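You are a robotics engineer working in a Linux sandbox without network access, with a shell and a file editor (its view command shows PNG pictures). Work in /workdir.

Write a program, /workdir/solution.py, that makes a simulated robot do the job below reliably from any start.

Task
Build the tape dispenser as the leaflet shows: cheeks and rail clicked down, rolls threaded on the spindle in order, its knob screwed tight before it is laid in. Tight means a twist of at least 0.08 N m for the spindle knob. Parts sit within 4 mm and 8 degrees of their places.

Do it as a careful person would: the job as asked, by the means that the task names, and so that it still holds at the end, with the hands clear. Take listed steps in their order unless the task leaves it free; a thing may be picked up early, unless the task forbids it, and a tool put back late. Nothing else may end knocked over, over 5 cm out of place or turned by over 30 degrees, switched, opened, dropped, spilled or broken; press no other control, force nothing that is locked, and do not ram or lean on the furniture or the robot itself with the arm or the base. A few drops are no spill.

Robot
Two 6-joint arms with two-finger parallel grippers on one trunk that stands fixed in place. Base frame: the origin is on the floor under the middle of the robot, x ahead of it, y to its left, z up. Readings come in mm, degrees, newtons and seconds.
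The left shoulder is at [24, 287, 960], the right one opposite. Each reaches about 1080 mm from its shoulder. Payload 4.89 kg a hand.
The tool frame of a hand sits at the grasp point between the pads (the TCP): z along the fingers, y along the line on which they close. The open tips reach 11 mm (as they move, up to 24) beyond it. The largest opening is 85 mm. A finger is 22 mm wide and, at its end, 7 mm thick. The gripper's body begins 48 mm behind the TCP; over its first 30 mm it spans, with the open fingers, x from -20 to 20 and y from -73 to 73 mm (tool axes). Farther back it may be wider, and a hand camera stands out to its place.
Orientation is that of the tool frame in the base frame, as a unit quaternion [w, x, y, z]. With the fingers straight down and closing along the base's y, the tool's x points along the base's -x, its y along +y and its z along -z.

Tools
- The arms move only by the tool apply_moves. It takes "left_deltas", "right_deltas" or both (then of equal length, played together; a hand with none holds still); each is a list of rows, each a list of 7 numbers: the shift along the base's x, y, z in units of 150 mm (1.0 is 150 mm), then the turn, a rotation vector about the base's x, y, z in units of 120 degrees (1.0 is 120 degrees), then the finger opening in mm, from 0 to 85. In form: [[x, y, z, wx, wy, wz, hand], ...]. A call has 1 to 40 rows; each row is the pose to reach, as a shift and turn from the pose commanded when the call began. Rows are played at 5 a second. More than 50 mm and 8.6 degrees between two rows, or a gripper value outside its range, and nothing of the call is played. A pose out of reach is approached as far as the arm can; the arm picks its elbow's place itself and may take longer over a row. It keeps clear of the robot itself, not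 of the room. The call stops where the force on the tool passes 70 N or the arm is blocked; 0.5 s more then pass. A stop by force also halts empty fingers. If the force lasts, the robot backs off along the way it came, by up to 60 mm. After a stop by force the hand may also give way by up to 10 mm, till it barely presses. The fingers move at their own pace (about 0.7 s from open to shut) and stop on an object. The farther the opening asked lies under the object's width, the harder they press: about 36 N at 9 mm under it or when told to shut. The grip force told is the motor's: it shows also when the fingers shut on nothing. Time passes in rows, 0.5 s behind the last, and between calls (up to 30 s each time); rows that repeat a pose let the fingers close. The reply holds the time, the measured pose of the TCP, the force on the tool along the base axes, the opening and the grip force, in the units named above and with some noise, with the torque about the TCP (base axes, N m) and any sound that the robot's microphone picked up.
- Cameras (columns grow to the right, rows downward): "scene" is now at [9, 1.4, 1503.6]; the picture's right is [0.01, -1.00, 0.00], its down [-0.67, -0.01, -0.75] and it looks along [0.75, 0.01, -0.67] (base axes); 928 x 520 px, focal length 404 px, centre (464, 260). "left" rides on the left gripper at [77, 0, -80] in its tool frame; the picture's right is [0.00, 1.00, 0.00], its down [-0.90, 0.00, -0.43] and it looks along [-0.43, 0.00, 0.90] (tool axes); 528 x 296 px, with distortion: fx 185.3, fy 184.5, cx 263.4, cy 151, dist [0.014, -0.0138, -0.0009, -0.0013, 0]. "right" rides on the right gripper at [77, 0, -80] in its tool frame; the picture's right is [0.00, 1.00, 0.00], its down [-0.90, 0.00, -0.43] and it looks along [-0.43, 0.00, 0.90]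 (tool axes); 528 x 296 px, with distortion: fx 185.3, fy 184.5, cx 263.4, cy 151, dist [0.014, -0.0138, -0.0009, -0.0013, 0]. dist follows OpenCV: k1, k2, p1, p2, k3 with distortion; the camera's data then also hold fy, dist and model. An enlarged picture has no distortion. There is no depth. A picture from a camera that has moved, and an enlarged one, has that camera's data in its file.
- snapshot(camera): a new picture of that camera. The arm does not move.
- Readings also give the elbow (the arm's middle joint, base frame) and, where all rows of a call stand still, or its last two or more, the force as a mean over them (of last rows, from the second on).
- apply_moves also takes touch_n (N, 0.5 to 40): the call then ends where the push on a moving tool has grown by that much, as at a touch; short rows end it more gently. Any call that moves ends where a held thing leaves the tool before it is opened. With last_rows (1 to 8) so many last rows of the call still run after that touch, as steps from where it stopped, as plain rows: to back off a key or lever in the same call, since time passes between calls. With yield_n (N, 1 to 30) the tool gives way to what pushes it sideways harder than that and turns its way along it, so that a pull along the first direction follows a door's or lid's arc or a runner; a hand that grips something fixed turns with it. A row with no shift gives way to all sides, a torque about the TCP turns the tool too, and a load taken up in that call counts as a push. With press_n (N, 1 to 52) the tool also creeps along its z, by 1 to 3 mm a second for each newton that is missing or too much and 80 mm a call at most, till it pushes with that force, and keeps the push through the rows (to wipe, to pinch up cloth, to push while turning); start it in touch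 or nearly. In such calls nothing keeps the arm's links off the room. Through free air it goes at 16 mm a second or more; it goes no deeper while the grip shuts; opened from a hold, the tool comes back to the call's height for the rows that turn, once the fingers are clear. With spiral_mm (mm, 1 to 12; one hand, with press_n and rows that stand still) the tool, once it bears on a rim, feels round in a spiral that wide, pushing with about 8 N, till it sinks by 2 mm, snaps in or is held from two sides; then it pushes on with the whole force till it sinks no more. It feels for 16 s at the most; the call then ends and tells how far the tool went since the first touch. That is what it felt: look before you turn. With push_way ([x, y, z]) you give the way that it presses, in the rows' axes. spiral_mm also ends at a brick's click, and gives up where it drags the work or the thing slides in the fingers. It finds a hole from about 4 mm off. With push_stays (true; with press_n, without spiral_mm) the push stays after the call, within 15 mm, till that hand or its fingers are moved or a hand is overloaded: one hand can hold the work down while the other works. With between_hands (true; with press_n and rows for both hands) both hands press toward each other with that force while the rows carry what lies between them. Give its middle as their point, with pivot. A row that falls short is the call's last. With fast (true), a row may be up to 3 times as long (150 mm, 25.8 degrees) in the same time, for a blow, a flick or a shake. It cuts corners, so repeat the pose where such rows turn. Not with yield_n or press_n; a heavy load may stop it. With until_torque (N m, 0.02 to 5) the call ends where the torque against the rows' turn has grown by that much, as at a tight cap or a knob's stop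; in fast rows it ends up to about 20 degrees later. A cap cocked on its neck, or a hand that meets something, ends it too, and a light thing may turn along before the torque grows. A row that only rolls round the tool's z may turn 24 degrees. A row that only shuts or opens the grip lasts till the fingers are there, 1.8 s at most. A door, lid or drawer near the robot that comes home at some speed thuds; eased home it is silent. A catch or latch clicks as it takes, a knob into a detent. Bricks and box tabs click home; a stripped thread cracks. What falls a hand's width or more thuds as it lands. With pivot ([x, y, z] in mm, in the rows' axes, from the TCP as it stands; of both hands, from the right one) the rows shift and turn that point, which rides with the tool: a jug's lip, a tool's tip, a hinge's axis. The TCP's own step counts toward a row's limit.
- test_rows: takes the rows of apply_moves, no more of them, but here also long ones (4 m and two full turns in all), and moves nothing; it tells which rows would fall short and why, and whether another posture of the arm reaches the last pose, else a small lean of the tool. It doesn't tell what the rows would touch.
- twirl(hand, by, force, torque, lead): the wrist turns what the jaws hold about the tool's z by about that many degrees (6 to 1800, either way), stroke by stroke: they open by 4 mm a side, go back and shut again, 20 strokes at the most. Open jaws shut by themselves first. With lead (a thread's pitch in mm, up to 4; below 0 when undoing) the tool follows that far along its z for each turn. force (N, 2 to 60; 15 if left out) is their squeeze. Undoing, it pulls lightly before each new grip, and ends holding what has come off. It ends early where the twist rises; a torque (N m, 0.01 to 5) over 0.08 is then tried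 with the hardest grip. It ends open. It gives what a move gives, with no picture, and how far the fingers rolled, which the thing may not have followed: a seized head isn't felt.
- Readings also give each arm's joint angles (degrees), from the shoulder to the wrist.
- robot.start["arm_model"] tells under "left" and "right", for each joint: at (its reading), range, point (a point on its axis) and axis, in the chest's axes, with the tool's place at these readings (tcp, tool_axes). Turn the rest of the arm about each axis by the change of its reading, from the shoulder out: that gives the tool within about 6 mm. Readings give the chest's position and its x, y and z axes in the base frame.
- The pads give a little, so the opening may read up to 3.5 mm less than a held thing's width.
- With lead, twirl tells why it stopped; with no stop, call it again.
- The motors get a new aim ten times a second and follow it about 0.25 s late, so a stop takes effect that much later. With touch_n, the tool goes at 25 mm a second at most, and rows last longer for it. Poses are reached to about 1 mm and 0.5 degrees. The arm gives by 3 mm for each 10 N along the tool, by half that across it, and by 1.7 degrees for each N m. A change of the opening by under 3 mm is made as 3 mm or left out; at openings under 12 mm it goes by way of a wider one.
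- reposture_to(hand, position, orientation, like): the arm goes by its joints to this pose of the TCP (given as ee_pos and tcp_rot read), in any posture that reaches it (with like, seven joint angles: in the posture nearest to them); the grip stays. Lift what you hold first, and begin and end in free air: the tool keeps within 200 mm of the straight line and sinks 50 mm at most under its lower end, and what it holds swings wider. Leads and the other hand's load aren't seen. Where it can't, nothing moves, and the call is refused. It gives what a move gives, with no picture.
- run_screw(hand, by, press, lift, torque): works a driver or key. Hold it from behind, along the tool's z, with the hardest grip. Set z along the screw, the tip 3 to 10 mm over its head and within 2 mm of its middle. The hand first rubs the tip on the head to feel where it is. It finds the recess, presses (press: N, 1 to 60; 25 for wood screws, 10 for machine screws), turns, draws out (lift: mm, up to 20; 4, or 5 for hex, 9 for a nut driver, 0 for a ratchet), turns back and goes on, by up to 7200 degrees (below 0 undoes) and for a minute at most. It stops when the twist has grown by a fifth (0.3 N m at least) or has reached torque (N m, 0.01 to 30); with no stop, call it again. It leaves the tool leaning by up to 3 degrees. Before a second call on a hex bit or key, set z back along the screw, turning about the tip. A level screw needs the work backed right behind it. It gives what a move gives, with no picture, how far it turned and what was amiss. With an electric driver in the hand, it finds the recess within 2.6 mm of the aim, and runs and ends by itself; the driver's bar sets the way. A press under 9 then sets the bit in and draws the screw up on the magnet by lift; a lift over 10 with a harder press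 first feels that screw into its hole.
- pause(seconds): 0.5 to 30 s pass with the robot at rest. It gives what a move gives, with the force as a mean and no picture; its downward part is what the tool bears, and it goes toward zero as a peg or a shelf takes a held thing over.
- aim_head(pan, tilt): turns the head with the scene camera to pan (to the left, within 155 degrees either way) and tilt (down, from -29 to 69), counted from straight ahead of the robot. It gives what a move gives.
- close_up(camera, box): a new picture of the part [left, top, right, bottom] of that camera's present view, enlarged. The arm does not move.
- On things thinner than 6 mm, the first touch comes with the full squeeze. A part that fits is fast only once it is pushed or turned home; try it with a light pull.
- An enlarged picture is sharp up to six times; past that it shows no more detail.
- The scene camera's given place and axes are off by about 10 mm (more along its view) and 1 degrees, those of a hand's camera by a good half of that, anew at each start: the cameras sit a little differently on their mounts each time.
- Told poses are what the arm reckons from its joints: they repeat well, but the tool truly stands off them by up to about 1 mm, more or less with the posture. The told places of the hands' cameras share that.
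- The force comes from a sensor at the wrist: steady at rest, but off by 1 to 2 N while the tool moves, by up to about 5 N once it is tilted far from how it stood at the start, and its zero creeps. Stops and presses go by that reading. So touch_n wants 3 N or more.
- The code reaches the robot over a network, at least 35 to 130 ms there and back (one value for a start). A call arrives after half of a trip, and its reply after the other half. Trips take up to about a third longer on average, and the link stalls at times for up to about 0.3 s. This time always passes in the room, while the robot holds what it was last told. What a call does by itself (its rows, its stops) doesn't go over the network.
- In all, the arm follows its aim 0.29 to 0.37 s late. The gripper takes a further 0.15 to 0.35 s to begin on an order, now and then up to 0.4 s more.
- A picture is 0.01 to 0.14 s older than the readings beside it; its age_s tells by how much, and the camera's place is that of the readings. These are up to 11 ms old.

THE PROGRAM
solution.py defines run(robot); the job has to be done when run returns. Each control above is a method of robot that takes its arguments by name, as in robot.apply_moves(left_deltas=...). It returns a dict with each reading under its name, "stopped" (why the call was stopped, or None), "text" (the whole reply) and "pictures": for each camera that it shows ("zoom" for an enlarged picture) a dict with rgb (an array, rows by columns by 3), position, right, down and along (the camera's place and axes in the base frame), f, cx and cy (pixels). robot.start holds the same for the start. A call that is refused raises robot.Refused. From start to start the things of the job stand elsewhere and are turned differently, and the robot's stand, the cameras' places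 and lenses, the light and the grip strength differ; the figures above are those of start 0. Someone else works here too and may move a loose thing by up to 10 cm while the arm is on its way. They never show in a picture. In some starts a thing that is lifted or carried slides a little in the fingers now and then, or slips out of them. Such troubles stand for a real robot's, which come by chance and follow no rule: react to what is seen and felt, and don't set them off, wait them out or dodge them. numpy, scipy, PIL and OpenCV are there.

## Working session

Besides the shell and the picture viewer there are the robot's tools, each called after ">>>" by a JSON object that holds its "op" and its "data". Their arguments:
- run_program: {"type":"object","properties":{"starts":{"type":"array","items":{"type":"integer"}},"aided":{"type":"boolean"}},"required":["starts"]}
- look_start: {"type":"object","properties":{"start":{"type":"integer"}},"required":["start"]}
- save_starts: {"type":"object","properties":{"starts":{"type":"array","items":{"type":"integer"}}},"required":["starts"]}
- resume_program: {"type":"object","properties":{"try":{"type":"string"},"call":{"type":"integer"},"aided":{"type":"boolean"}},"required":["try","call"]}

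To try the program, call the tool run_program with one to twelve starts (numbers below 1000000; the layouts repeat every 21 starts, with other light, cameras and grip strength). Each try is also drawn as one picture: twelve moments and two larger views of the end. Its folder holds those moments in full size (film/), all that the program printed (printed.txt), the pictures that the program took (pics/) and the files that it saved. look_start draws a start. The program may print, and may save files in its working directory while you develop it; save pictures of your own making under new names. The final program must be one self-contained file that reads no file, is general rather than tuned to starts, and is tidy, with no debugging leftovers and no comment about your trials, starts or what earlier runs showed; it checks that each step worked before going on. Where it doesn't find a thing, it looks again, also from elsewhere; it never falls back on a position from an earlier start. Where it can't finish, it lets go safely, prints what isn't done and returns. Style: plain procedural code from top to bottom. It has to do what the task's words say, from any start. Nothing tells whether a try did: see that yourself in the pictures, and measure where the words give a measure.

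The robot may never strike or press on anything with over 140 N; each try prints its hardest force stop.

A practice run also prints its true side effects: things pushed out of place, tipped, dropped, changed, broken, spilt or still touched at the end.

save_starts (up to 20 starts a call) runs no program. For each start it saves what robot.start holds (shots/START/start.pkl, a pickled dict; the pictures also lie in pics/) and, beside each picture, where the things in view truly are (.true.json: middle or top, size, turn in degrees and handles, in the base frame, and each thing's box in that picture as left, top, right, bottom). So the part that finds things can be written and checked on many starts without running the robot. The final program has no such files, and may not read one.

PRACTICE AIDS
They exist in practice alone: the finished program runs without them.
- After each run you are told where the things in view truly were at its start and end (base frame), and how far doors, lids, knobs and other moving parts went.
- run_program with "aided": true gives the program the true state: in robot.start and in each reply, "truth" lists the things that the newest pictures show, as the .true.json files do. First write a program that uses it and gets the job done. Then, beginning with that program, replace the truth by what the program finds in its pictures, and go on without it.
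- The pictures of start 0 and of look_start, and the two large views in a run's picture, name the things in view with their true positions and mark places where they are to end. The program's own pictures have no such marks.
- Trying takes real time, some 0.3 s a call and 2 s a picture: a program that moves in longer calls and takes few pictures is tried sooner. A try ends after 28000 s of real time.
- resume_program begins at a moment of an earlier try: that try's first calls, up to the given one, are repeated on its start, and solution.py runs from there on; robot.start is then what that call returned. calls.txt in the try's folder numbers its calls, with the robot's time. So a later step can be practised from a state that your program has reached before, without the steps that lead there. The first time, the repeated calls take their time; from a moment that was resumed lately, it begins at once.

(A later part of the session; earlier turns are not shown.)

```bash
cd /workdir && cat src/80_steps.py
```

```text
# ---------------------------------------------------------------- the steps of the leaflet

TIGHT = 0.15
BASE_LEEWAY = 42.0


def attach(job, name, host, seat):
    """A part that is in its place counts as a piece of its host from then on."""
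    SHAPES[host] = SHAPES[host] + [carried(solid, seat, name not in ROLLS) for solid in SHAPES[kind_of(name)]]
    skin.cache_clear()
    bounds_of.cache_clear()
    job.loose.remove(name)
    job.things.pop(name, None)
    job.seats[name] = host, seat


def hover_over(job, hand, host, seat, height):
    """Holds the load over its seat on a host, after a close look at both from there or from beside it."""
    above = tool_for(job, hand, raised(job.things[host] @ seat, height))
    offsets = np.vstack([np.zeros(3), ring(45, 0, 35), ring(70, 0, 55)])
    poses = np.array([shift(*offset) @ above for offset in offsets])
    room = clearance(job, hand, poses, job.opening[hand], job.load[hand])
    trials = [supposing(job, tool={hand: pose}) for pose in poses]
    focus = place(above @ job.load[hand].grip, middle_of(kind_of(job.load[hand].name)))
    sight = np.array([share_in_sight(trial, whole_view(trial, hand), host, focus) for trial in trials])
    worth = sight - np.linalg.norm(offsets, axis=1) / 500 - 2 * (room < min(room[0] - 1, 10))
    travel(job, hand, poses[np.argmax(worth + waver(job, len(poses)) / 2)])
    look_at_load(job, hand, [hand])
    look_again(job, hand, host)
    glide(job, hand, tool_for(job, hand, raised(job.things[host] @ seat, height)))


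def look_from_aside(job, hand, host):
    """The free hand looks at the load and its host together, along the line on which the pads close. That shows
    how far forward the load sits, which its own hand's camera can hardly tell."""
    load, pose, closing = job.load[hand], held_pose(job, hand), job.tool[hand][:3, 1]
    kind, trial = kind_of(load.name), supposing(job, things={load.name: pose})
    middle = place(pose, middle_of(kind))

    def rate(view):
        ray = middle - view.told[:3, 3]
        sight = min(share_in_sight(trial, view, load.name), share_in_sight(job, view, host, middle))
        return sight * (unit(ray) @ closing) ** 2 - np.linalg.norm(ray) / 2000

    view = go_and_look(job, points_round(middle - 20 * Z, 30 + size_of(kind) / 2), rate)
    found = view and find_again(job, host, view, 8, 0)
    if found:
        keep(job, host, view, job.things[host], found.pose)
        look_at_load(job, hand, [view.camera])
        ray, seen = (middle - view.told[:3, 3]) * [1, 1, 0], held_pose(job, hand)
        drift = place(found.pose @ inverse(job.things[host]), middle) - middle
        drift += ray * ((place(seen, middle_of(kind)) - middle - drift) @ closing) / (ray @ closing)
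        load.grip = inverse(job.tool[hand]) @ shift(*-drift) @ seen
        trace("aside", np.round(drift, 1), np.round(place(held_pose(job, hand), middle_of(kind)) - middle, 1), np.round(unit(ray) @ closing, 2))
    if view:
        park(job, view.camera)


def bring_down(job, hand, host, seat, height, slack, rim=0.0, shifts=(0,)):
    """Lowers the load into its seat, to within `slack`, and returns what the wrist read before it touched. If it
    lands lower than `rim`, it is pushed and feels round for the hole. It is tried at `shifts` along the host's x."""
    name = job.load[hand].name
    job.seats[name] = host, seat
    for _ in range(3):
        hover_over(job, hand, host, seat, height)
        if name == "spindle" or name != "knob" and job.setbacks:
            look_from_aside(job, hand, host)
        for goal in [job.things[host] @ shift(along) @ seat for along in shifts]:
            glide(job, hand, tool_for(job, hand, raised(goal, height)))
            free = upward_force(job, hand)
            above = lower(job, hand, goal)
            for options in ({}, {"spiral_mm": 4}):
                if slack < above < rim:
                    press(job, hand, free + 10, **options)
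                    check_load(job, hand)
                    above = height_over(job, hand, goal)
                    trace("pressed to", round(above, 1))
            if -7 < above < slack:
                return free
            if feel_to(job, hand, raised(job.tool[hand], height - height_over(job, hand, goal)), 9):
                raise Setback(f"the {name} is stuck")
        job.setbacks += 1
    raise Setback(f"the {name} does not go into its place")


def top_grasps(kind):
    """Grasps of a cheek or the rail by its faces, from above when it stands."""
    points = {"cheek": [(0, 0, 27)], "rail": [(x, 0, 15) for x in (-24, -12, 0, 12, 24)]}[kind]
    return [pinch(point, -Z, sign * Y, 14, tilt, 9)
            for point, sign, tilt in product(points, (1, -1), range(-45, 46, 15))]


def free_seats(job, name):
    """The poses on the base that a cheek or the rail may still take, each either way round."""
    taken = [seat for other, (_, seat) in job.seats.items() if other not in job.loose]
    return np.array([seat @ turn(Z, yaw) for seat in SEATS[kind_of(name)] for yaw in (0, 180)
                     if all(apart(seat, other)[0] > 1 for other in taken)])


def plan_mounting(job, name):
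    """Chooses a seat for a cheek or the rail, and the hand and grasp that set it there. A part that doesn't
    stand is picked up by the other hand and handed over."""
    pose, kind, plans = job.things[name], kind_of(name), []
    goals, seconds = job.things["base"] @ free_seats(job, name), top_grasps(kind)
    if pose[2, 2] > 0.9:
        return best(plan_carry(job, name, seconds, goals, 30, "base"))
    firsts = grasps_from_above(kind, pose, PINCHES[kind], range(-45, 46, 15))
    gaps = np.array([[grippers_apart(first, second) for second in seconds] for first in firsts])
    for hand in HANDS:
        picking = rate_grasps(job, OTHER[hand], pose, firsts, 30, (name, "table", "base"))
        for goal in goals if picking.max() > 0 else []:
            placing = rate_grasps(without(job, [name]), hand, goal, seconds, 30, ("base",))
            worst = np.minimum(np.minimum.outer(picking, placing), (gaps - 3) / 5)
            for i, j in np.argwhere(worst > 0):
                first, second = firsts[i], seconds[j]
                awkward = abs(first.tilt) / 400 + abs(second.tilt) / 150 + abs(second.hold[0, 3]) / 100
                plans.append(SimpleNamespace(hand=hand, grasp=second, goal=goal, first=first,
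                                             worth=worst[i, j] - awkward + waver(job)))
    for plan in sorted(plans, key=lambda plan: -plan.worth)[:12]:
        plan.meeting = meeting_place(job, name, OTHER[plan.hand], plan.first, plan.grasp)
        if plan.meeting is not None:
            return plan
    return None


def base_comfort(job):
    """How easily the hands could do the work on the base, were no loose parts about; below zero not at all."""
    bare, base = without(job, [name for name in job.loose if name != "base"]), job.things["base"]
    mounted = {f"{kind} {index}": base @ seat for kind in SEATS for index, seat in enumerate(SEATS[kind])}
    rolls = grasps_from_above("spindle", STANDING, PINCHES["rolls"], (-90, -75, -60, -45, 45, 60, 75, 90))
    tasks = [(supposing(bare, things=mounted), base @ CRADLE, rolls, ("base", *mounted))]
    for name in [name for name in CHEEKS + ["rail"] if name in job.loose]:
        grasps = [grasp for grasp in top_grasps(kind_of(name)) if abs(grasp.tilt) <= 30]
        tasks += [(bare, base @ seat, grasps, ("base",)) for seat in free_seats(job, name)[::2]]
    return min(max(rate_grasps(trial, hand, goal, grasps, 30, near).max() for hand in HANDS)
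               for trial, goal, grasps, near in tasks)


def plan_drawing_base(job, goal):
    """A grasp by which the base can be drawn to a pose: two pegs in line with its middle, or a part that is on."""
    base, grasps = job.things["base"], []
    way = unit(place(inverse(base), goal[:3, 3]))
    for name in CHEEKS + ["rail"]:
        if name not in job.loose:
            grasps += [SimpleNamespace(**dict(vars(grasp), hold=job.seats[name][1] @ grasp.hold))
                       for grasp in top_grasps(kind_of(name))]
            continue
        for seat in free_seats(job, name):
            if abs(np.cross(seat[:3, 3], way)[2]) < 45:
                width = 65.8 if name == "rail" else 37.8
                grasps += [pinch(seat[:3, 3] + 2.5 * Z, -Z, seat[:3, 0], width, tilt, 0, -10 * np.sign(tilt))
                           for tilt in range(-30, 31, 10)]
    points, others = place(straight(base, goal, 12), skin("base", 9.0)[0]).reshape(-1, 3), without(job, ["base"])
    room = room_at(others, points, ("table", *LEAFLETS)).min()
    return best(plan_carry(job, "base", grasps, goal[None], 20, "table")) if grasps and room > 6 else None


def draw_base(job):
    """Draws the base a little nearer if it is too far off to work on."""
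    arrange(job, ["base"], lambda job: True)
    check_on(job, "base")
    base, comfort = job.things["base"], base_comfort(job)
    trace("comfort", round(comfort, 2))
    if comfort > 0.5:
        return
    nearer = BASE_LEEWAY * unit(base[:3, 3] * [-1, -1, 0])
    goals = [shift(*place(turn(Z, yaw), nearer)) @ base for yaw in (0, 15, -15, 30, -30)]
    comforts = [base_comfort(supposing(job, things={"base": goal})) for goal in goals]
    trace(np.round(comforts, 2))
    if max(comforts) < comfort + 0.2:
        return
    goal = goals[np.argmax(comforts)]
    plan = arrange(job, ["base"], lambda job: plan_drawing_base(job, goal), ["base"])
    trace("drag base", plan.hand, plan.grasp.tilt, plan.grasp.width, np.round(goal[:2, 3] - base[:2, 3]))
    reach_for(job, plan.hand, "base", plan.grasp)
    shut_on(job, plan.hand, "base", plan.grasp)
    move = shift(*goal[:3, 3] - base[:3, 3])
    glide(job, plan.hand, move @ job.tool[plan.hand], 4)
    say(job, plan.hand, job.tool[plan.hand], "drawn")
    job.things["base"] = move @ job.things["base"]
    let_go(job, plan.hand)
    look_again(job, plan.hand, "base")


def press_with_fingertips(job, hand, name, grasp):
    """Where the grip can't push hard enough, the shut fingertips press on top of a part that sits on its pegs."""
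    x, clicks = np.copysign(13, -grasp.hold[0, 2]) if name in CHEEKS else 0, job.clicks
    pose = job.things[name]
    tips = fingertips_on(place(pose, (x, 0, bounds_of(kind_of(name))[1, 2])), pose @ grasp.hold)
    travel(job, hand, raised(tips, 35))
    set_fingers(job, hand, 0)
    glide(job, hand, raised(tips, 15), 8)
    free = upward_force(job, hand)
    if feel_to(job, hand, raised(tips, -5), 4):
        for force in (30, 42):
            if job.clicks == clicks:
                press(job, hand, free + force)
        bear(job, hand, free)
    glide(job, hand, raised(tips, 35))


def resists_pull(job, hand, name, grasp):
    """Tries a part that sits on its pegs with a light pull: if it is fast, the base's weight comes on the hand."""
    reach_for(job, hand, name, grasp)
    free = upward_force(job, hand)
    shut_on(job, hand, name, grasp)
    start = job.tool[hand]
    send(job, hand, [raised(start, 4)] * 3)
    pull = free - upward_force(job, hand)
    trace("pull", round(pull, 1))
    send(job, hand, [start] * 3)
    let_go(job, hand)
    return pull > 2.5


def on_its_seat(job, name):
    """Whether a part that is still loose rests where it was to go."""
    host, seat = job.seats.get(name, (None, None))
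    return {name, host} <= job.things.keys() and apart(job.things[name], job.things[host] @ seat)[0] < 7


def set_on_pegs(job, name):
    """Brings a cheek or the rail onto its pegs and pushes it down as hard as the grip allows."""
    if name == "rail":
        arrange(job, [name], lambda job: True)
        if not rail_holes_down(job):
            move_aside(job, name, lambda job: True)
            raise Setback("the rail's holes could not be seen")
    plan = arrange(job, [name, "base"], lambda job: plan_mounting(job, name))
    hand, seat = plan.hand, inverse(job.things["base"]) @ plan.goal
    trace(name, hand, plan.grasp.tilt, round(plan.worth, 2))
    if hasattr(plan, "meeting"):
        take(job, OTHER[hand], name, plan.first)
        hand_over(job, OTHER[hand], plan.grasp, plan.meeting)
    else:
        take(job, hand, name, plan.grasp)
    job.clicks = 0
    free = bring_down(job, hand, "base", seat, 24, 7, PEG_HEIGHT + 4)
    job.things[name], job.load[hand] = job.things["base"] @ seat, None
    for force in (14, 19, 23):
        if not job.clicks:
            press(job, hand, free + force)
    bear(job, hand, free)
    let_go(job, hand)
    look_again(job, hand, "base")
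    job.things[name] = job.things["base"] @ seat


def mount(job, name):
    """Clicks a cheek or the rail down on its pegs. Where no click is heard, it is tried with a light pull."""
    if not on_its_seat(job, name):
        set_on_pegs(job, name)
    if not job.clicks:
        plan = arrange(job, [name], lambda job: best(plan_carry(job, name, top_grasps(kind_of(name)),
                                                                job.things[name][None], 30, "base")), [name])
        park(job, OTHER[plan.hand])
        press_with_fingertips(job, plan.hand, name, plan.grasp)
        if not job.clicks and not resists_pull(job, plan.hand, name, plan.grasp):
            raise Setback(f"the {name} is not fast")
    attach(job, name, *job.seats[name])


def plan_holding(job, turner):
    """How the other hand holds the rolls down from the side while one hand turns the knob; None if it can't."""
    spindle, holder = job.things["spindle"], OTHER[turner]
    turning = spindle @ shift(z=BARREL_TOP) @ SPINS[::3] @ pinch(PINCHES["knob"][0][0], -Z, X, 36, 0, 10).hold
    room = clearance(job, turner, turning, 54, None, ("spindle",), True)
    if spindle[2, 2] < 0.9 or np.sum(room > -99) < 6 or room[room > -99].min() < 4:
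        return None
    sides = grasps_from_above("spindle", spindle, PINCHES["rolls"], (-80, -73, -66, -60, 80, 88))
    ratings = rate_grasps(job, holder, spindle, sides, 0, ("spindle", "table"))
    for tool in turning[room > -99]:
        good, trial = np.flatnonzero(ratings > 0), supposing(job, tool={turner: tool}, opening={turner: 46})
        ways = np.array([backed(spindle @ sides[index].hold, back) for index in good for back in (0, 50)])
        gaps = clearance(trial, holder, ways, 62, None, job.things).reshape(-1, 2).min(1)
        ratings[good] = np.minimum(ratings[good], (gaps - 4) / 15)
    worth = np.where(ratings > 0, ratings + waver(job, len(sides)), 0)
    return SimpleNamespace(hand=turner, side=sides[worth.argmax()], worth=ratings.max()) if worth.max() > 0 else None


def stand_spindle(job):
    """Sees to it that the spindle stands; while it is bare, where both hands will have room to screw the knob on."""
    def suits(job):
        if ROLLS[0] not in job.loose:
            return job.things["spindle"][2, 2] > 0.9
        plans = (plan_holding(without(job, ROLLS + ["knob"]), hand) for hand in HANDS)
        return any(plan and plan.worth > 0.3 - 0.15 * job.setbacks for plan in plans)

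    arrange(job, ["spindle"], suits)


def thread_roll(job, name):
    seat = shift(z=FLANGE_TOP + ROLL_HEIGHT * ROLLS.index(name))
    lift = STUD_TOP + 10 - seat[2, 3]

    def plan_threading(job):
        grasps = grasps_from_above("roll", job.things[name], PINCHES["roll"], (-45, -30, -15, 0, 15, 30, 38, 45, 52))
        upright = job.things[name][2, 2] > 0.9
        return upright and best(plan_carry(job, name, grasps, job.things["spindle"] @ seat @ SPINS, lift, "spindle"))

    stand_spindle(job)
    hand = None
    if not on_its_seat(job, name):
        plan = arrange(job, [name, "spindle"], plan_threading)
        hand, way = plan.hand, inverse(job.things["spindle"]) @ plan.goal
        trace(name, hand, plan.grasp.tilt, round(plan.worth, 2))
        take(job, hand, name, plan.grasp)
        bring_down(job, hand, "spindle", way, lift, BARREL_TOP - seat[2, 3] - 10)
        if height_over(job, hand, job.things["spindle"] @ seat) > 7:
            job.last_seen[name] = held_pose(job, hand)[:3, 3]
            let_go(job, hand)
            raise Setback(f"the {name} caught on the barrel")
    attach(job, name, "spindle", seat)
    TINTS["spindle"] = ANY_COLOUR
    if hand:
        let_go(job, hand)


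def plan_screwing(job):
    """Chooses the hand that brings and turns the knob, and how the other one holds the rolls down meanwhile."""
    plans, seats = [], job.things["spindle"] @ shift(z=BARREL_TOP) @ SPINS
    trial = job if "knob" in job.loose else supposing(job, things={"knob": seats[0]})
    tops = grasps_from_above("knob", trial.things["knob"], PINCHES["knob"], [0])
    for hand in HANDS if trial.things["knob"][2, 2] > 0.9 else []:
        carries = plan_carry(trial, "knob", tops, seats, 35, "spindle", [hand])
        holding = plan_holding(without(job, ["knob"]), hand) if carries else None
        if holding:
            plan = min(carries, key=lambda plan: abs(joints_for(hand, plan.goal @ plan.grasp.hold)[0, 5]))
            plan.side, plan.worth = holding.side, min(plan.worth, holding.worth)
            plans.append(plan)
    return best(plans)


def twirl(job, hand, degrees):
    """Turns the knob by so much or till it is tight, and keeps count. Returns why it was stopped, if it was."""
    for _ in range(6):
        sign, stretch = float(np.sign(degrees)), float(np.clip(degrees, -1440, 1440))
        reply = note(job, job.robot.twirl(hand=hand, by=stretch, lead=sign, torque=TIGHT))
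        say(job, hand, job.tool[hand], "twirl")
        rolled = sign * abs(reply["fingers rolled"])
        job.asked[hand], job.knob_turns, degrees = job.opening[hand], job.knob_turns + rolled / 360, degrees - rolled
        if reply["stopped"] or sign * degrees < 20:
            break
    return reply["stopped"]


def screw_knob(job):
    """One hand presses the rolls on the spindle's flange to keep it still, while the other screws the knob tight."""
    loose = "knob" in job.loose
    stand_spindle(job)
    plan = arrange(job, ["knob", "spindle"] if loose else ["spindle"], plan_screwing)
    turner, holder, seat = plan.hand, OTHER[plan.hand], inverse(job.things["spindle"]) @ plan.goal
    trace("knob", turner, plan.side.tilt, round(plan.worth, 2))
    if loose:
        take(job, turner, "knob", plan.grasp)
    else:
        open_to(job, turner, plan.grasp.opening)
    travel(job, turner, raised(plan.goal, 25) @ plan.grasp.hold)
    reach_for(job, holder, "spindle", plan.side)
    shut_on(job, holder, "spindle", plan.side)
    free = upward_force(job, holder)
    press(job, holder, free + 20, push_stays=True)
    if loose:
        bring_down(job, turner, "spindle", seat, 22, 9.5, STUD_TOP - BARREL_TOP + 3)
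        attach(job, "knob", "spindle", seat)
        job.load[turner] = None
    else:
        move_in(job, turner, job.things["spindle"] @ seat @ raised(plan.grasp.hold, 3))
    stopped = twirl(job, turner, 4 * 1440)
    cocked = stopped and job.knob_turns < 3
    if cocked:
        twirl(job, turner, -360 * job.knob_turns - 20)
    open_to(job, turner, plan.grasp.opening)
    glide(job, turner, raised(job.tool[turner], 40))
    bear(job, holder, free)
    let_go(job, holder)
    if cocked or "torque asked" not in str(stopped):
        raise Setback("the knob jams on its thread" if cocked else "the knob does not get tight")


def hang_by_rolls(job, hand):
    """Lifted by its middle rolls, the spindle sinks in them till its knob rests on the last one."""
    play = BARREL_TOP - FLANGE_TOP - len(ROLLS) * ROLL_HEIGHT
    job.load[hand].grip = job.load[hand].grip @ shift(z=-play)
    for solid in SHAPES["spindle"]:
        if solid.frame[2, 3] in FLANGE_TOP + ROLL_HEIGHT * np.arange(2, len(ROLLS)):
            solid.frame = raised(solid.frame, play)


def centre_rolls(job, hand):
    """The rolls have slid toward the knob, so the spindle is set a little the other way in its slots."""
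    goal = shift(*-1.2 * job.things["base"][:3, 0]) @ held_pose(job, hand)
    glide(job, hand, tool_for(job, hand, raised(goal, 6)), 4)
    lower(job, hand, goal)


def lay_in(job):
    """Lays the spindle into the cheeks' slots, and checks with a hand's camera that it lies there."""
    def plan_laying(job):
        grasps = grasps_of(job, "spindle", job.things["spindle"])
        return best(plan_carry(job, "spindle", grasps, job.things["base"] @ CRADLE @ SPINS, 36, "base"))

    if not lies_in_cradle(job):
        plan = arrange(job, ["spindle", "base"], plan_laying)
        hand, seat = plan.hand, inverse(job.things["base"]) @ plan.goal
        trace("lay in", hand, plan.grasp.tilt, round(plan.worth, 2))
        take(job, hand, "spindle", plan.grasp)
        if held_pose(job, hand)[2, 2] > 0.9:
            hang_by_rolls(job, hand)
        bring_down(job, hand, "base", seat, 42, 5, 21, (0, 3, -3, 6, -6))
        centre_rolls(job, hand)
        job.things["spindle"] = job.things["base"] @ seat
        let_go(job, hand)
    for name in ("base", "spindle"):
        check_on(job, name)
    if not lies_in_cradle(job):
        raise Setback("the spindle does not lie in its slots")


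def lies_in_cradle(job):
    if not {"base", "spindle"} <= job.things.keys():
        return False
    necks = [(0, 0, 20), (0, 0, BARREL_TOP + 13)]
    trace("cradle", np.round(place(inverse(job.things["base"] @ CRADLE) @ job.things["spindle"], necks) - necks, 1).tolist())
    return np.abs(place(job.things["spindle"], necks) - place(job.things["base"] @ CRADLE, necks)).max() < 5
```

```bash
cd /workdir && cat src/75_arrange.py src/90_run.py
```

```text
# ---------------------------------------------------------------- making room

def grasps_of(job, name, pose):
    """Grasps by which a loose part can be carried. Rolls lift the spindle along only once the knob is on."""
    kind = kind_of(name)
    if name == "spindle" and "knob" not in job.loose:
        return grasps_from_above(kind, pose, PINCHES["rolls"], range(-90, 91, 15))
    pinches = PINCHES[kind]
    if name == "spindle":
        stack = FLANGE_TOP + ROLL_HEIGHT * sum(roll not in job.loose for roll in ROLLS)
        pinches = [(point, way, width) for point, way, width in pinches if point[2] > stack + 18]
    grasps = grasps_from_above(kind, pose, pinches, range(-60, 61, 15))
    if job.cramped:
        narrow = grasps_from_above(kind, pose, pinches + PINCHES.get("end of " + kind, []), range(-42, 43, 7))
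        grasps += [SimpleNamespace(**dict(vars(grasp), opening=grasp.width + 7)) for grasp in narrow]
    return grasps


def free_spots(job, name, near):
    """A few spots on the table, in easy reach of both hands, with room round them for a thing and the fingers."""
    local = grid((-230, 50), (-480, 480), 20)
    spots = place(job.things["table"], local)
    room = room_at(job, spots + 12 * Z, ("table", name)) - size_of(kind_of(name)) / 2
    stretch = np.linalg.norm(spots[:, None, :2] - SHOULDER[:2] * [[1, 1], [1, -1]], axis=2)
    worth = np.minimum(room, 70) / 70 + np.minimum(inset_of(local), 140) / 200
    worth -= np.maximum(stretch.max(1) - 760, 0) / 300 + np.maximum(480 - stretch.min(1), 0) / 200
    worth -= np.linalg.norm(spots[:, :2] - near[:2], axis=1) / 2500
    worth, chosen = np.where(room > 8, worth, -np.inf), []
    while len(chosen) < 6 and worth.max() > -np.inf:
        chosen.append(spots[worth.argmax()])
        worth[np.linalg.norm(spots - chosen[-1], axis=1) < 65] = -np.inf
    return chosen


def ways_to_rest(job, name):
    """The handy ways to set a part down, the handiest first. Rolls would fall off a lying spindle without its knob."""
    kind = kind_of(name)
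    count = 1 if name == "spindle" and "knob" in job.loose and ROLLS[0] not in job.loose else 2
    return [settled(kind, way) for way, _ in RESTS[kind][:count]]


def poses_at(spots, way):
    return np.array([shift(*spot) @ spin @ way for spot in spots for spin in SPINS[::2]]).reshape(-1, 4, 4)


def put(job, hand, goal):
    """Sets the load down on the table."""
    name = job.load[hand].name
    travel(job, hand, tool_for(job, hand, raised(goal, 35)))
    look_at_load(job, hand, [hand])
    glide(job, hand, tool_for(job, hand, raised(goal, 30)))
    if lower(job, hand, goal) == -np.inf:
        raise Setback(f"the {name} found nothing to stand on")
    job.things[name] = plainest(kind_of(name), goal)
    let_go(job, hand)
    park(job, hand)


def set_down(job, hand):
    """Gets rid of a load at the nearest free spot; if need be, just as it hangs under upright fingers."""
    load, here = job.load[hand], held_pose(job, hand)
    spots = free_spots(job, load.name, here[:3, 3])
    ways = ways_to_rest(job, load.name)
    if load.name != "spindle":
        ways += [settled(kind_of(load.name), turn(X, 180) @ way) for way in ways]
    for rise, way in [*product((0, 8), ways), (8, settled(kind_of(load.name), DOWN @ load.grip))]:
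        goals = poses_at(spots, way)
        rating = ease(job, hand, raised(goals, rise) @ inverse(load.grip), load.width + FINGER_PLAY, 35, ("table",))
        if rating.max(initial=0) > 0:
            distance, angle = apart(here, goals)
            worth = rating - distance / 800 - angle / 300 + waver(job, len(goals))
            return put(job, hand, goals[np.where(rating > 0, worth, -np.inf).argmax()])
    raise Setback(f"there is no place for the {load.name}")


def plan_moving(job, name, helps):
    """A way to take a part to a free spot. Returns one that `helps` the job on, if there is one."""
    pose, plans = job.things[name], []
    spots = free_spots(job, name, pose[:3, 3])
    for way in ways_to_rest(job, name):
        grasps = grasps_of(job, name, pose)
        if way[2, :3] @ pose[2, :3] < 0.99:
            grasps += grasps_of(job, name, way)
        tried = []
        for plan in plan_carry(job, name, grasps, poses_at(spots, way), 35, "table") if spots and grasps else []:
            marks = place(plan.goal, [(0, 0, 0), (0, 0, 60), (0 if SHAPES[kind_of(name)][0].round else 60, 0, 0)])
            if len(tried) < 6 and all(np.abs(marks - other).max() > 45 for other in tried):
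                tried.append(marks)
                if helps(supposing(job, things={name: plan.goal})):
                    return plan
                if np.abs(place(plan.goal, [0, 0, 60]) - place(pose, [0, 0, 60])).max() > 40:
                    plans.append(plan)
    return plans[0] if plans else None


def plan_drawing_out(job, name):
    """How the shut fingertips, laid on top of a cheek or the rail, can draw it to a more open place; None if not."""
    pose, kind, gone = job.things[name], kind_of(name), without(job, [name])
    points = place(pose, skin(kind, 9.0)[0])
    if kind not in SEATS or points[:, 2].max() > TABLE_HEIGHT + 26:
        return None
    top, plans = np.append(centre_of(job, name)[:2], points[:, 2].max()), []
    tips = np.array([fingertips_on(top, spin @ turn(Y, tilt) @ DOWN) for spin in SPINS for tilt in range(-50, 51, 25)])
    starts = {hand: ease(job, hand, raised(tips, 3), 0, 30, (name, "table")) for hand in HANDS}
    for move in np.vstack([ring(60, 0, 25), ring(100, 0, 30)]):
        rooms = [room_at(gone, points + share * move, ("table",)).min() for share in np.linspace(0, 1, 8)]
        if min(rooms) > min(rooms[0], 6) - 1 and inset_of(place(inverse(job.things["table"]), top + move)) > 70:
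            for hand in HANDS:
                ratings = np.minimum(starts[hand], ease(gone, hand, shift(*move + 3 * Z) @ tips, 0, 30, ("table",)))
                worth = ratings.max() + (min(rooms[-1], 60) - np.linalg.norm((top + move)[:2]) / 3) / 60 + waver(job)
                if ratings.max() > 0:
                    plans.append(SimpleNamespace(hand=hand, tips=tips[ratings.argmax()], move=shift(*move),
                                                 worth=worth))
    return best(plans)


def draw_out(job, name, plan):
    hand, hold = plan.hand, inverse(job.things[name]) @ plan.tips
    trace("move: draw out", name, hand, np.round(plan.move[:2, 3]), np.round(plan.tips[:3, 2], 2))
    open_to(job, hand, 0)
    travel(job, hand, stand_off(job, hand, plan.tips))
    look_again(job, hand, name)
    tips = job.things[name] @ hold
    move_in(job, hand, raised(tips, 8))
    free = upward_force(job, hand)
    if not feel_to(job, hand, raised(tips, -5), 4):
        raise Setback(f"the fingertips missed the {name}")
    way = straight(job.tool[hand], plan.move @ job.tool[hand])
    follow(job, hand, way, 5, press_n=max(free + 6, 1), push_way=[0, 0, -1])
    say(job, hand, job.tool[hand], "drawn")
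    job.things[name] = plan.move @ job.things[name]
    glide(job, hand, raised(job.tool[hand], 30))
    open_to(job, hand, 60)
    check_on(job, name)
    park(job, hand)


def move_aside(job, name, helps, waiting=()):
    """Carries a part to a free spot, or draws it out if the fingers can't get round it."""
    plan = arrange(job, [name], lambda job: plan_moving(job, name, helps) or plan_drawing_out(job, name),
                   (*waiting, name))
    if hasattr(plan, "tips"):
        return draw_out(job, name, plan)
    trace("move aside", name, plan.hand, plan.grasp.tilt, np.round(plan.goal[:3, 3]), np.round(plan.goal[2, :3]))
    take(job, plan.hand, name, plan.grasp)
    put(job, plan.hand, plan.goal)


def arrange(job, names, planner, waiting=()):
    """Returns a planner's plan for a part and its host. While there is none, a part that is in the way is moved
    off, or else the part itself is brought to a handier place. Parts that are `waiting` for this stay put."""
    moves = 0
    for _ in range(6):
        missing = [name for name in names if name not in job.things]
        if missing:
            raise Setback(f"the {missing[0]} is nowhere to be seen")
        plan = planner(job)
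        if plan:
            return plan
        gaps = {other: min(distance_to(kind_of(name), job.things[name], centre_of(job, other)[None])[0]
                           for name in names)
                for other in job.loose if other in job.things and other not in (*names, *waiting, "base")}
        others = [other for other in sorted(gaps, key=gaps.get) if gaps[other] < 260]
        if others and planner(without(job, others)):
            last = next(index for index in range(len(others)) if planner(without(job, others[:index + 1])))
            move_aside(job, others[last], lambda job: planner(without(job, others[:last])), (*waiting, *names))
        elif names[0] not in waiting and moves < 2:
            move_aside(job, names[0], lambda job: planner(without(job, others)), waiting)
            moves += 1
        elif not job.cramped:
            job.cramped = True
        else:
            break
    for name in names:
        check_on(job, name)
    raise Setback(f"there is no way to handle the {names[0]}")


# ---------------------------------------------------------------- the whole job

ATTEMPTS = 5


def withdraw(job, hand):
    """Takes a hand out from among the parts, wherever a setback left it. A load that is held back stays there."""
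    load = job.load[hand]
    if load and feel_to(job, hand, raised(job.tool[hand], 15), 9):
        job.things[load.name], job.load[hand] = held_pose(job, hand), None
    if job.load[hand] or job.tool[hand][2, 3] > TABLE_HEIGHT + 220:
        return
    if job.reply[hand + "_finger_force"] > 5 and job.opening[hand] > 3:
        open_to(job, hand, job.opening[hand] + FINGER_PLAY)
    ways = [straight(job.tool[hand], end, 10) for end in (backed(job.tool[hand], 50), raised(job.tool[hand], 50))]
    way = max(ways, key=lambda way: np.minimum(clearance(job, hand, way, job.opening[hand]), 10).sum())
    follow(job, hand, way, 10, touch_n=15)


def free_hands(job):
    """Brings the hands back empty after a setback."""
    note(job, job.robot.pause(seconds=1.5))
    for hand in HANDS:
        if job.load[hand] and is_empty(job, hand):
            job.last_seen[job.load[hand].name], job.load[hand] = job.tool[hand][:3, 3], None
    for hand in sorted(HANDS, key=lambda hand: bool(job.load[hand])):
        withdraw(job, hand)
    for hand in sorted(HANDS, key=lambda hand: bool(job.load[hand])):
        if job.load[hand]:
            set_down(job, hand)
        park(job, hand)


def persist(job, step, *names):
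    """Does a step, with a few more tries after setbacks. Tells whether it got done."""
    job.setbacks, job.girth, job.cramped = 0, 0.0, False
    for attempt in range(ATTEMPTS):
        try:
            if attempt and step is not survey:
                free_hands(job)
            if step not in (survey, free_hands):
                take_stock(job)
            step(job, *names)
            return True
        except Exception as trouble:
            print(f"Setback: {trouble}.")
            checkpoint(job, trouble)
            job.setbacks += 1
    return False


def begin(robot):
    job = SimpleNamespace(robot=robot, tool={}, opening={}, asked=dict.fromkeys(HANDS, 85.0), load=dict.fromkeys(HANDS),
                          things={}, mounts={}, lenses=robot.start["pictures"], clutter=None, loose=list(PARTS),
                          seats={}, last_seen={}, setbacks=0, headroom=0.0, girth=0.0, cramped=False, clicks=0,
                          knob_turns=0.0, chance=np.random.default_rng(0))
    note(job, robot.start)
    return job


STEPS = [("find the parts", survey), ("have the base within reach", draw_base),
         *[(f"click {name} down", mount, name) for name in CHEEKS + ["rail"]],
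         *[(f"thread {name} on", thread_roll, name) for name in ROLLS],
         ("screw the knob tight", screw_knob), ("lay the spindle in", lay_in)]


def run(robot):
    job, left = begin(robot), list(STEPS)
    while left and persist(job, *left[0][1:]):
        checkpoint(job, left[0][0])
        left.pop(0)
    if len(left) < len(STEPS) and not persist(job, free_hands):
        print("The hands could not be brought clear.")
    print("Not done: " + ", ".join(title for title, *_ in left) + "." if left else "The tape dispenser is built.")
    checkpoint(job, "end")
```

```bash
cd /workdir && cat /tmp/bash_jobs.1000/c90965deacf3/stdout
```

```text
033_start11 -0.0 nan 0.7 -0.3 [0.3, 3.3, -25.5, 0.6, -0.4, 0.4] [-1.6, 5.4, -6.1, 0.5, -0.1, -0.4] [-6.3, -0.1, -0.2, 0.5, 0.3, -0.1] 44
033_start5 -0.4 -0.2 0.0 -0.3 [3.8, 0.3, -22.2, 0.3, -0.0, -0.3] [-1.9, -3.0, -7.3, -0.7, -0.1, -0.1] [-6.6, -0.6, 6.2, -0.6, 0.0, -0.3] 30
034_start0 0.1 0.2 0.5 0.8 [2.0, 4.0, -12.0, -0.3, -0.7, -0.2] [-3.8, 1.5, -2.7, -0.2, 0.8, -0.4] [4.2, -1.7, 1.5, -0.0, 0.5, 0.2] 33
034_start2 nan nan 0.2 -0.5 [-3.8, 2.9, -11.3, 0.7, -0.2, 0.0] [-0.1, 5.8, -2.5, -0.3, -0.4, 0.9] [-0.3, 6.5, -1.8, -0.3, -0.3, -0.4] 33
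034_start7 nan -0.1 -0.2 0.8 [-6.0, -4.1, -1.0, -0.0, 0.7, 0.1] [-1.7, -0.3, -10.8, -0.2, -0.4, 0.3] [5.6, 2.2, -1.7, 0.1, 0.1, -0.1] 27
036_start23 nan 0.8 0.8 0.4 [9.0, 2.9, -0.0, -0.3, 0.3, 0.6] [3.9, -2.3, 3.9, -0.7, 0.1, -0.3] [-1.3, 2.9, 5.5, -0.2, 0.1, -0.7] 34
036_start35 -0.0 0.9 0.8 0.6 [-10.0, 10.6, -7.1, 0.5, 0.6, 0.4] [2.4, 0.6, -12.4, -0.2, -0.1, 0.6] [3.3, -3.5, -5.0, 0.2, -0.4, -0.3] 46
036_start37 -0.3 0.2 0.5 0.5 [3.1, -6.3, 10.1, 0.3, -0.7, 0.7] [0.7, 3.8, -0.2, -0.3, -0.5, 0.1] [-0.2, 4.1, 7.1, -0.5, 0.2, -0.0] 35
037_start106 -0.1 -0.4 -0.7 0.5 [-12.4, -1.3, -4.4, -0.5, -0.2, -0.6] [-0.3, -5.3, -4.0, -0.0, -0.2, -0.1] [5.5, 1.5, -4.8, -0.2, 0.2, -0.3] 35
037_start122 0.3 0.4 0.8 -0.7 [5.1, -5.1, -1.8, 0.5, -0.3, -0.6] [0.2, -1.7, 2.2, -1.0, -0.3, 0.0] [1.2, 5.0, -8.9, 0.3, -0.2, 0.3] 38
039_start109 -0.2 -0.4 0.3 -0.8 [3.1, 0.9, -19.6, 0.4, -1.4, 0.8] [2.3, 0.9, -0.7, -0.2, 0.1, -0.1] [-3.6, -0.0, -14.8, -0.2, -0.9, 0.3] 35
039_start215 0.2 0.8 -0.1 1.4 [-11.1, -1.5, -36.4, -0.4, -0.3, -0.2] [4.2, 6.7, -4.4, -0.2, 0.1, -0.6] [0.3, -7.0, 2.2, -0.1, -0.0, 0.3] 32
039_start233 nan -0.1 -0.1 0.0 [5.8, 8.0, -13.7, 0.1, 0.6, -0.4] [2.8, 5.7, -2.0, 0.3, -0.3, 0.3] [-6.2, 1.2, -12.2, -0.2, -0.0, -0.2] 28
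040_start301 nan -0.0 -0.0 0.5 [1.8, -6.7, -9.4, 0.8, 0.4, 0.3] [-2.6, 3.1, -2.2, -0.4, 0.3, -0.1] [0.8, 1.7, -11.8, 0.2, 0.3, 0.0] 26
040_start304 0.6 0.4 0.9 -0.1 [0.3, -6.7, 0.2, 0.2, -0.7, -0.5] [4.8, 3.8, 5.3, 0.1, 0.3, -0.5] [1.6, -0.4, 5.7, -0.3, 0.1, 0.4] 36
040_start307 0.1 -0.7 0.3 0.2 [0.5, 6.1, -13.5, -0.7, 0.2, 0.4] [5.6, 1.3, -6.1, -0.7, -0.2, 0.1] [-1.0, 6.8, -11.7, -0.3, -0.3, 0.1] 43
033_start10 -0.2 -0.5 -0.0 0.9 [-0.6, 2.5, 8.2, 0.2, 0.7, -0.6] [-1.9, -0.8, -3.8, -0.2, -0.1, -1.1] [1.1, 8.1, 4.4, -0.3, 0.0, -0.2] 35
033_start3 0.0 -0.3 0.1 0.1 [2.6, -4.6, -21.2, -1.3, 0.4, -0.9] [-3.0, 1.2, -2.5, -0.3, -0.0, -0.0] [-1.9, 3.4, -3.9, -0.3, -0.2, 0.4] 40
033_start9 0.0 0.6 -0.4 0.6 [-0.5, 4.3, -27.9, -1.4, -0.0, 0.4] [-6.1, -1.2, -9.6, -0.0, -0.2, -0.6] [1.2, -0.1, -6.3, -0.3, 0.1, 0.4] 32
034_start13 -0.1 0.0 0.1 0.3 [-4.8, -3.4, -9.1, 0.5, -1.6, 0.3] [6.2, 0.5, -1.1, -0.4, -0.3, -0.4] [5.1, 0.8, 7.7, 0.2, 0.1, -0.2] 42
034_start6 -0.4 -0.7 0.2 -0.8 [3.4, -4.6, 1.2, 0.3, 0.3, 0.4] [-5.6, 1.8, -2.3, 0.1, 0.2, 0.6] [2.9, -3.1, -8.9, -0.6, -0.9, 0.6] 30
034_start8 0.2 -0.2 0.1 -0.3 [-2.7, -0.3, -8.9, 0.0, -0.2, -0.1] [2.0, 1.1, -17.1, 0.8, 0.2, 0.0] [4.9, -2.9, 0.0, 0.3, -0.2, 0.3] 30
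036_start32 nan 0.6 0.3 1.1 [-2.0, 1.6, -0.2, -0.4, -0.1, 0.0] [0.6, 2.8, -11.9, 0.0, 0.0, -0.1] [-0.4, -2.3, -2.1, -0.2, -0.2, 0.9] 40
036_start36 0.4 0.4 1.1 0.1 [-0.7, -5.4, -28.6, 0.5, -0.7, -0.8] [-0.3, -0.4, -11.2, -0.2, 0.1, -0.2] [-3.2, 3.9, -8.7, -0.2, -0.1, 0.1] 36
036_start39 -0.3 0.6 0.3 0.1 [-6.0, -8.8, 6.8, 0.1, 1.6, 0.6] [-1.8, 1.5, -2.1, 0.2, -0.3, 0.5] [5.5, 4.0, 1.0, -0.1, -0.3, 0.7] 33
037_start117 0.1 -0.6 0.4 -0.6 [3.0, 3.0, -2.9, -0.0, 1.3, -0.4] [-1.1, 6.4, 2.8, 0.3, 0.2, -0.0] [-1.9, -5.9, -3.8, -0.6, -0.1, -0.1] 32
037_start124 nan -0.1 0.6 -0.4 [-0.9, -7.3, -7.9, 0.4, -0.0, 0.4] [0.6, 2.6, -7.7, -0.2, -0.3, 0.7] [-2.5, -3.8, -17.1, -0.7, 0.2, -0.4] 42
039_start203 0.2 0.8 0.5 -0.2 [2.4, -3.1, 3.4, 0.2, 0.7, -0.4] [3.7, 2.1, -1.7, -0.2, -0.0, 0.0] [9.1, 3.8, 1.5, 0.0, 0.1, -0.3] 38
039_start228 0.1 1.3 0.2 -0.3 [2.5, -6.7, -1.6, 0.3, 0.9, -0.7] [1.9, 7.5, -11.9, -1.0, -0.2, 0.2] [6.5, 1.7, -3.1, -0.1, -0.2, 0.3] 32
039_start240 -0.2 -0.8 -0.9 -0.1 [4.6, 2.9, -16.5, 0.2, 0.6, -0.4] [-3.4, -0.5, 1.4, 0.2, 0.2, 0.6] [4.9, 6.7, 6.3, -0.1, 0.4, 0.0] 31
040_start302 1.1 2.0 0.2 0.1 [7.5, -6.2, 6.7, -0.4, -0.2, 0.4] [3.4, 2.1, -16.1, -0.7, -0.1, -0.3] [1.1, 2.5, -3.5, 0.2, -0.7, -0.0] 29
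040_start305 nan -0.6 0.7 -0.6 [1.1, -12.1, -7.1, -0.1, 1.4, 0.1] [-0.7, 0.2, 0.1, -0.7, 0.2, -0.1] [2.7, -1.1, -7.7, -0.6, -0.4, -0.2] 33
040_start309 0.3 0.5 0.5 0.0 [1.9, 5.8, -7.2, -0.1, -0.3, 0.2] [-6.2, -0.3, -18.5, 0.3, 0.3, 0.9] [1.5, -0.3, -8.7, 0.2, -0.1, -0.4] 34
```

```bash
cd /workdir && ls exp; cat exp/cont.py exp/e.py exp/dump.py; grep -n "RESTS" -A12 src/20_shapes.py | head -60; grep -n "RESTS" src/*.py
```

```text
aid.py
cont.py
drop.py
dump.py
e.py
e1.py
e2.py
e3.py
e4.py
e5.py
e6.py
e7.py
e8.py
survey_old.py


def carry_on(job, count=99):
    left = [s for s in STEPS[1:] if s[1] in (lay_in, draw_base) or (s[2] if len(s) > 2 else 'knob') in job.loose][:count]
    while left and persist(job, *left[0][1:]):
        checkpoint(job, left[0][0])
        left.pop(0)
    persist(job, free_hands)
    print("Not done: " + ", ".join(title for title, *_ in left) + "." if left else "built")
    checkpoint(job, "end")


def run(robot):
    job = undump(Counting(robot), '037_start109', 's144.pkl')
    free_hands(job)
    carry_on(job, 3)
import pickle, time, copy, sys

CALLS = [0]
OUT = []


class Counting:
    def __init__(self, robot): self._r = robot
    def __getattr__(self, k):
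        v = getattr(self._r, k)
        if k in ('start', 'Refused'): return v
        def call(*a, **kw):
            CALLS[0] += 1
            return v(*a, **kw)
        return call


def trace(*a):
    with open('trace.txt', 'a') as f: print(CALLS[0], *a, file=f)


def dump(job, name='job.pkl'):
    j = SimpleNamespace(**{k: v for k, v in vars(job).items() if k not in ('robot', 'reply', 'overview', 'searched')})
    j.lenses = {c: {k: v for k, v in l.items() if k != 'rgb'} for c, l in job.lenses.items()}
    j.shapes = dict(SHAPES); j.tints = dict(TINTS); j.calls = CALLS[0]
    pickle.dump(j, open(name, 'wb'))


def checkpoint(job, title):
    if isinstance(title, Exception):
        import traceback
        frames = traceback.extract_tb(title.__traceback__)
        trace('Setback', title, '<', ' '.join(f.name for f in frames[1:]))
        if not isinstance(title, Setback): trace('BUG', traceback.format_exc()); print('BUG', repr(title))
        tb = title.__traceback__
        while tb.tb_next: tb = tb.tb_next
        job.extra = {k: v for k, v in tb.tb_frame.f_locals.items() if isinstance(v, (str, np.ndarray)) and np.size(v) < 100}
        dump(job, f's{CALLS[0]}.pkl'); del job.extra
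        return
    trace('=====', title, 'robot time', job.reply['time_s'], 'cpu', round(time.process_time()))
    dump(job, 'end.pkl' if title == 'end' else f'c{CALLS[0]}.pkl')


def undump(robot, run, name='job.pkl'):
    j = pickle.load(open(f'/workdir/runs/{run}/{name}', 'rb'))
    for k in ('debug', 'views', 'before', 'extra', 'log', 'overview'): vars(j).pop(k, None)
    SHAPES.update(vars(j).pop('shapes', {})); TINTS.update(vars(j).pop('tints', {})); vars(j).setdefault('loose', list(PARTS))
    CALLS[0] = vars(j).pop('calls', 0)
    for k, v in dict(seats={}, last_seen={}, searched=[], headroom=0.0, setbacks=0, cramped=False, clicks=0, girth=0.0, knob_turns=0.0, chance=np.random.default_rng(0)).items(): vars(j).setdefault(k, v)
    j.robot = robot
    note(j, robot.start if 'left_ee_pos' in robot.start else robot.pause(seconds=0.5))
    return j


def keep(job, name, view, before, after, more=()):
    for v in more:
        CALLS[0] -= 1; keep(job, name, v, before, after); CALLS[0] += 1
    im = cv2.resize(view.rgb.astype(np.uint8)[:, :, ::-1].copy(), None, fx=1, fy=1)
    kind, eye = kind_of(name), eye_of(job, view)
    for pose, col in ((before, (0, 0, 255)), (after, (0, 255, 0))):
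        P = place(pose, edges_of(kind, pose, eye, max(2.5, np.ptp(bounds_of(kind), axis=0).max() / 60))[0])
        for u in project(view, eye, P[in_sight(job, view, name, pose, P)])[0]:
            cv2.circle(im, (int(round(u[0] * 8)), int(round(u[1] * 8))), 6, col, -1, cv2.LINE_AA, 3)
    cv2.putText(im, f'{CALLS[0]} {name}', (4, 24), 0, 0.8, (255, 255, 0), 2)
    cv2.imwrite(f'fit_{CALLS[0]:04d}.jpg', im)
    v = SimpleNamespace(**dict(vars(view), maps={}, rgb=view.rgb.astype(np.uint8)))
    job.extra = dict(view=v, name=name, before=before, after=after, by=sys._getframe(1).f_code.co_name)
    clutter, job.clutter = job.clutter, None
    dump(job, f'v{CALLS[0]:04d}.pkl'); del job.extra; job.clutter = clutter


def say(job, hand, ref, tag=''):
    r = job.reply; d = step_between(ref, job.tool[hand])
    extra = [l for l in r['text'].split('\n') if not l.startswith(('left_', 'right_', 'chest', 'head', 'time_s', 'right joints allow', 'left joints allow'))]
    trace(tag, 'F', r[hand + '_contact_force'], 'T', r[hand + '_ft_torque'], 'gap', r[hand + '_finger_gap'], ' '.join(extra)[:300])


whole_run = run


def run(robot):
    whole_run(Counting(robot))
64:RESTS = {"base": [(STANDING, 360)],
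65-         "cheek": [(LYING, 360), (STANDING, 180), (UPENDED, 180), (ON_END, 360)],
66-         "rail": [(LYING, 180), (STANDING, 180), (ON_END, 180)],
67-         "roll": [(STANDING, 1), (LYING, 180)],
68-         "spindle": [(STANDING, 1), (LYING, 360)],
69-         "knob": [(STANDING, 1), (LYING, 360), (UPENDED, 1)]}
70-
71-
72-def kind_of(name):
73-    """Things are named by their kind and, if there are several, a second word: "roll pink"."""
74-    return name.split()[0]
75-
76-
--
80:    return max(twins, key=lambda twin: twin[2, :3] @ RESTS[kind][0][0][2, :3])
81-
82-
83-def outline_distance(outline, points, on_axis):
84-    """Signed distance from flat points to a closed outline; a side on the turning axis is no surface."""
85-    start, side = outline, np.roll(outline, -1, 0) - outline
86-    dx, dy = points[:, :1] - start[:, 0], points[:, 1:] - start[:, 1]
87-    share = np.clip((dx * side[:, 0] + dy * side[:, 1]) / (side ** 2).sum(1), 0, 1)
88-    distance = np.hypot(dx - share * side[:, 0], dy - share * side[:, 1])
89-    if on_axis:
90-        distance = distance[:, (start[:, 0] > 0) | (side[:, 0] != 0)]
91-    crossed = ((dy >= 0) != (dy >= side[:, 1])) & ((dx * side[:, 1] - dy * side[:, 0]) * side[:, 1] < 0)
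92-    return np.where(crossed.sum(1) % 2, -1, 1) * distance.min(1)
src/20_shapes.py:64:RESTS = {"base": [(STANDING, 360)],
src/20_shapes.py:80:    return max(twins, key=lambda twin: twin[2, :3] @ RESTS[kind][0][0][2, :3])
src/55_search.py:180:    return [turn(Z, yaw) @ settled(kind, way) for way, span in (RESTS[kind][1:] if toppled else RESTS[kind][:1])
src/60_look.py:321:    if abs(pose[2, :3] @ RESTS[kind][0][0][2, :3]) > 0.999:
src/75_arrange.py:39:    return [settled(kind, way) for way, _ in RESTS[kind][:count]]
```

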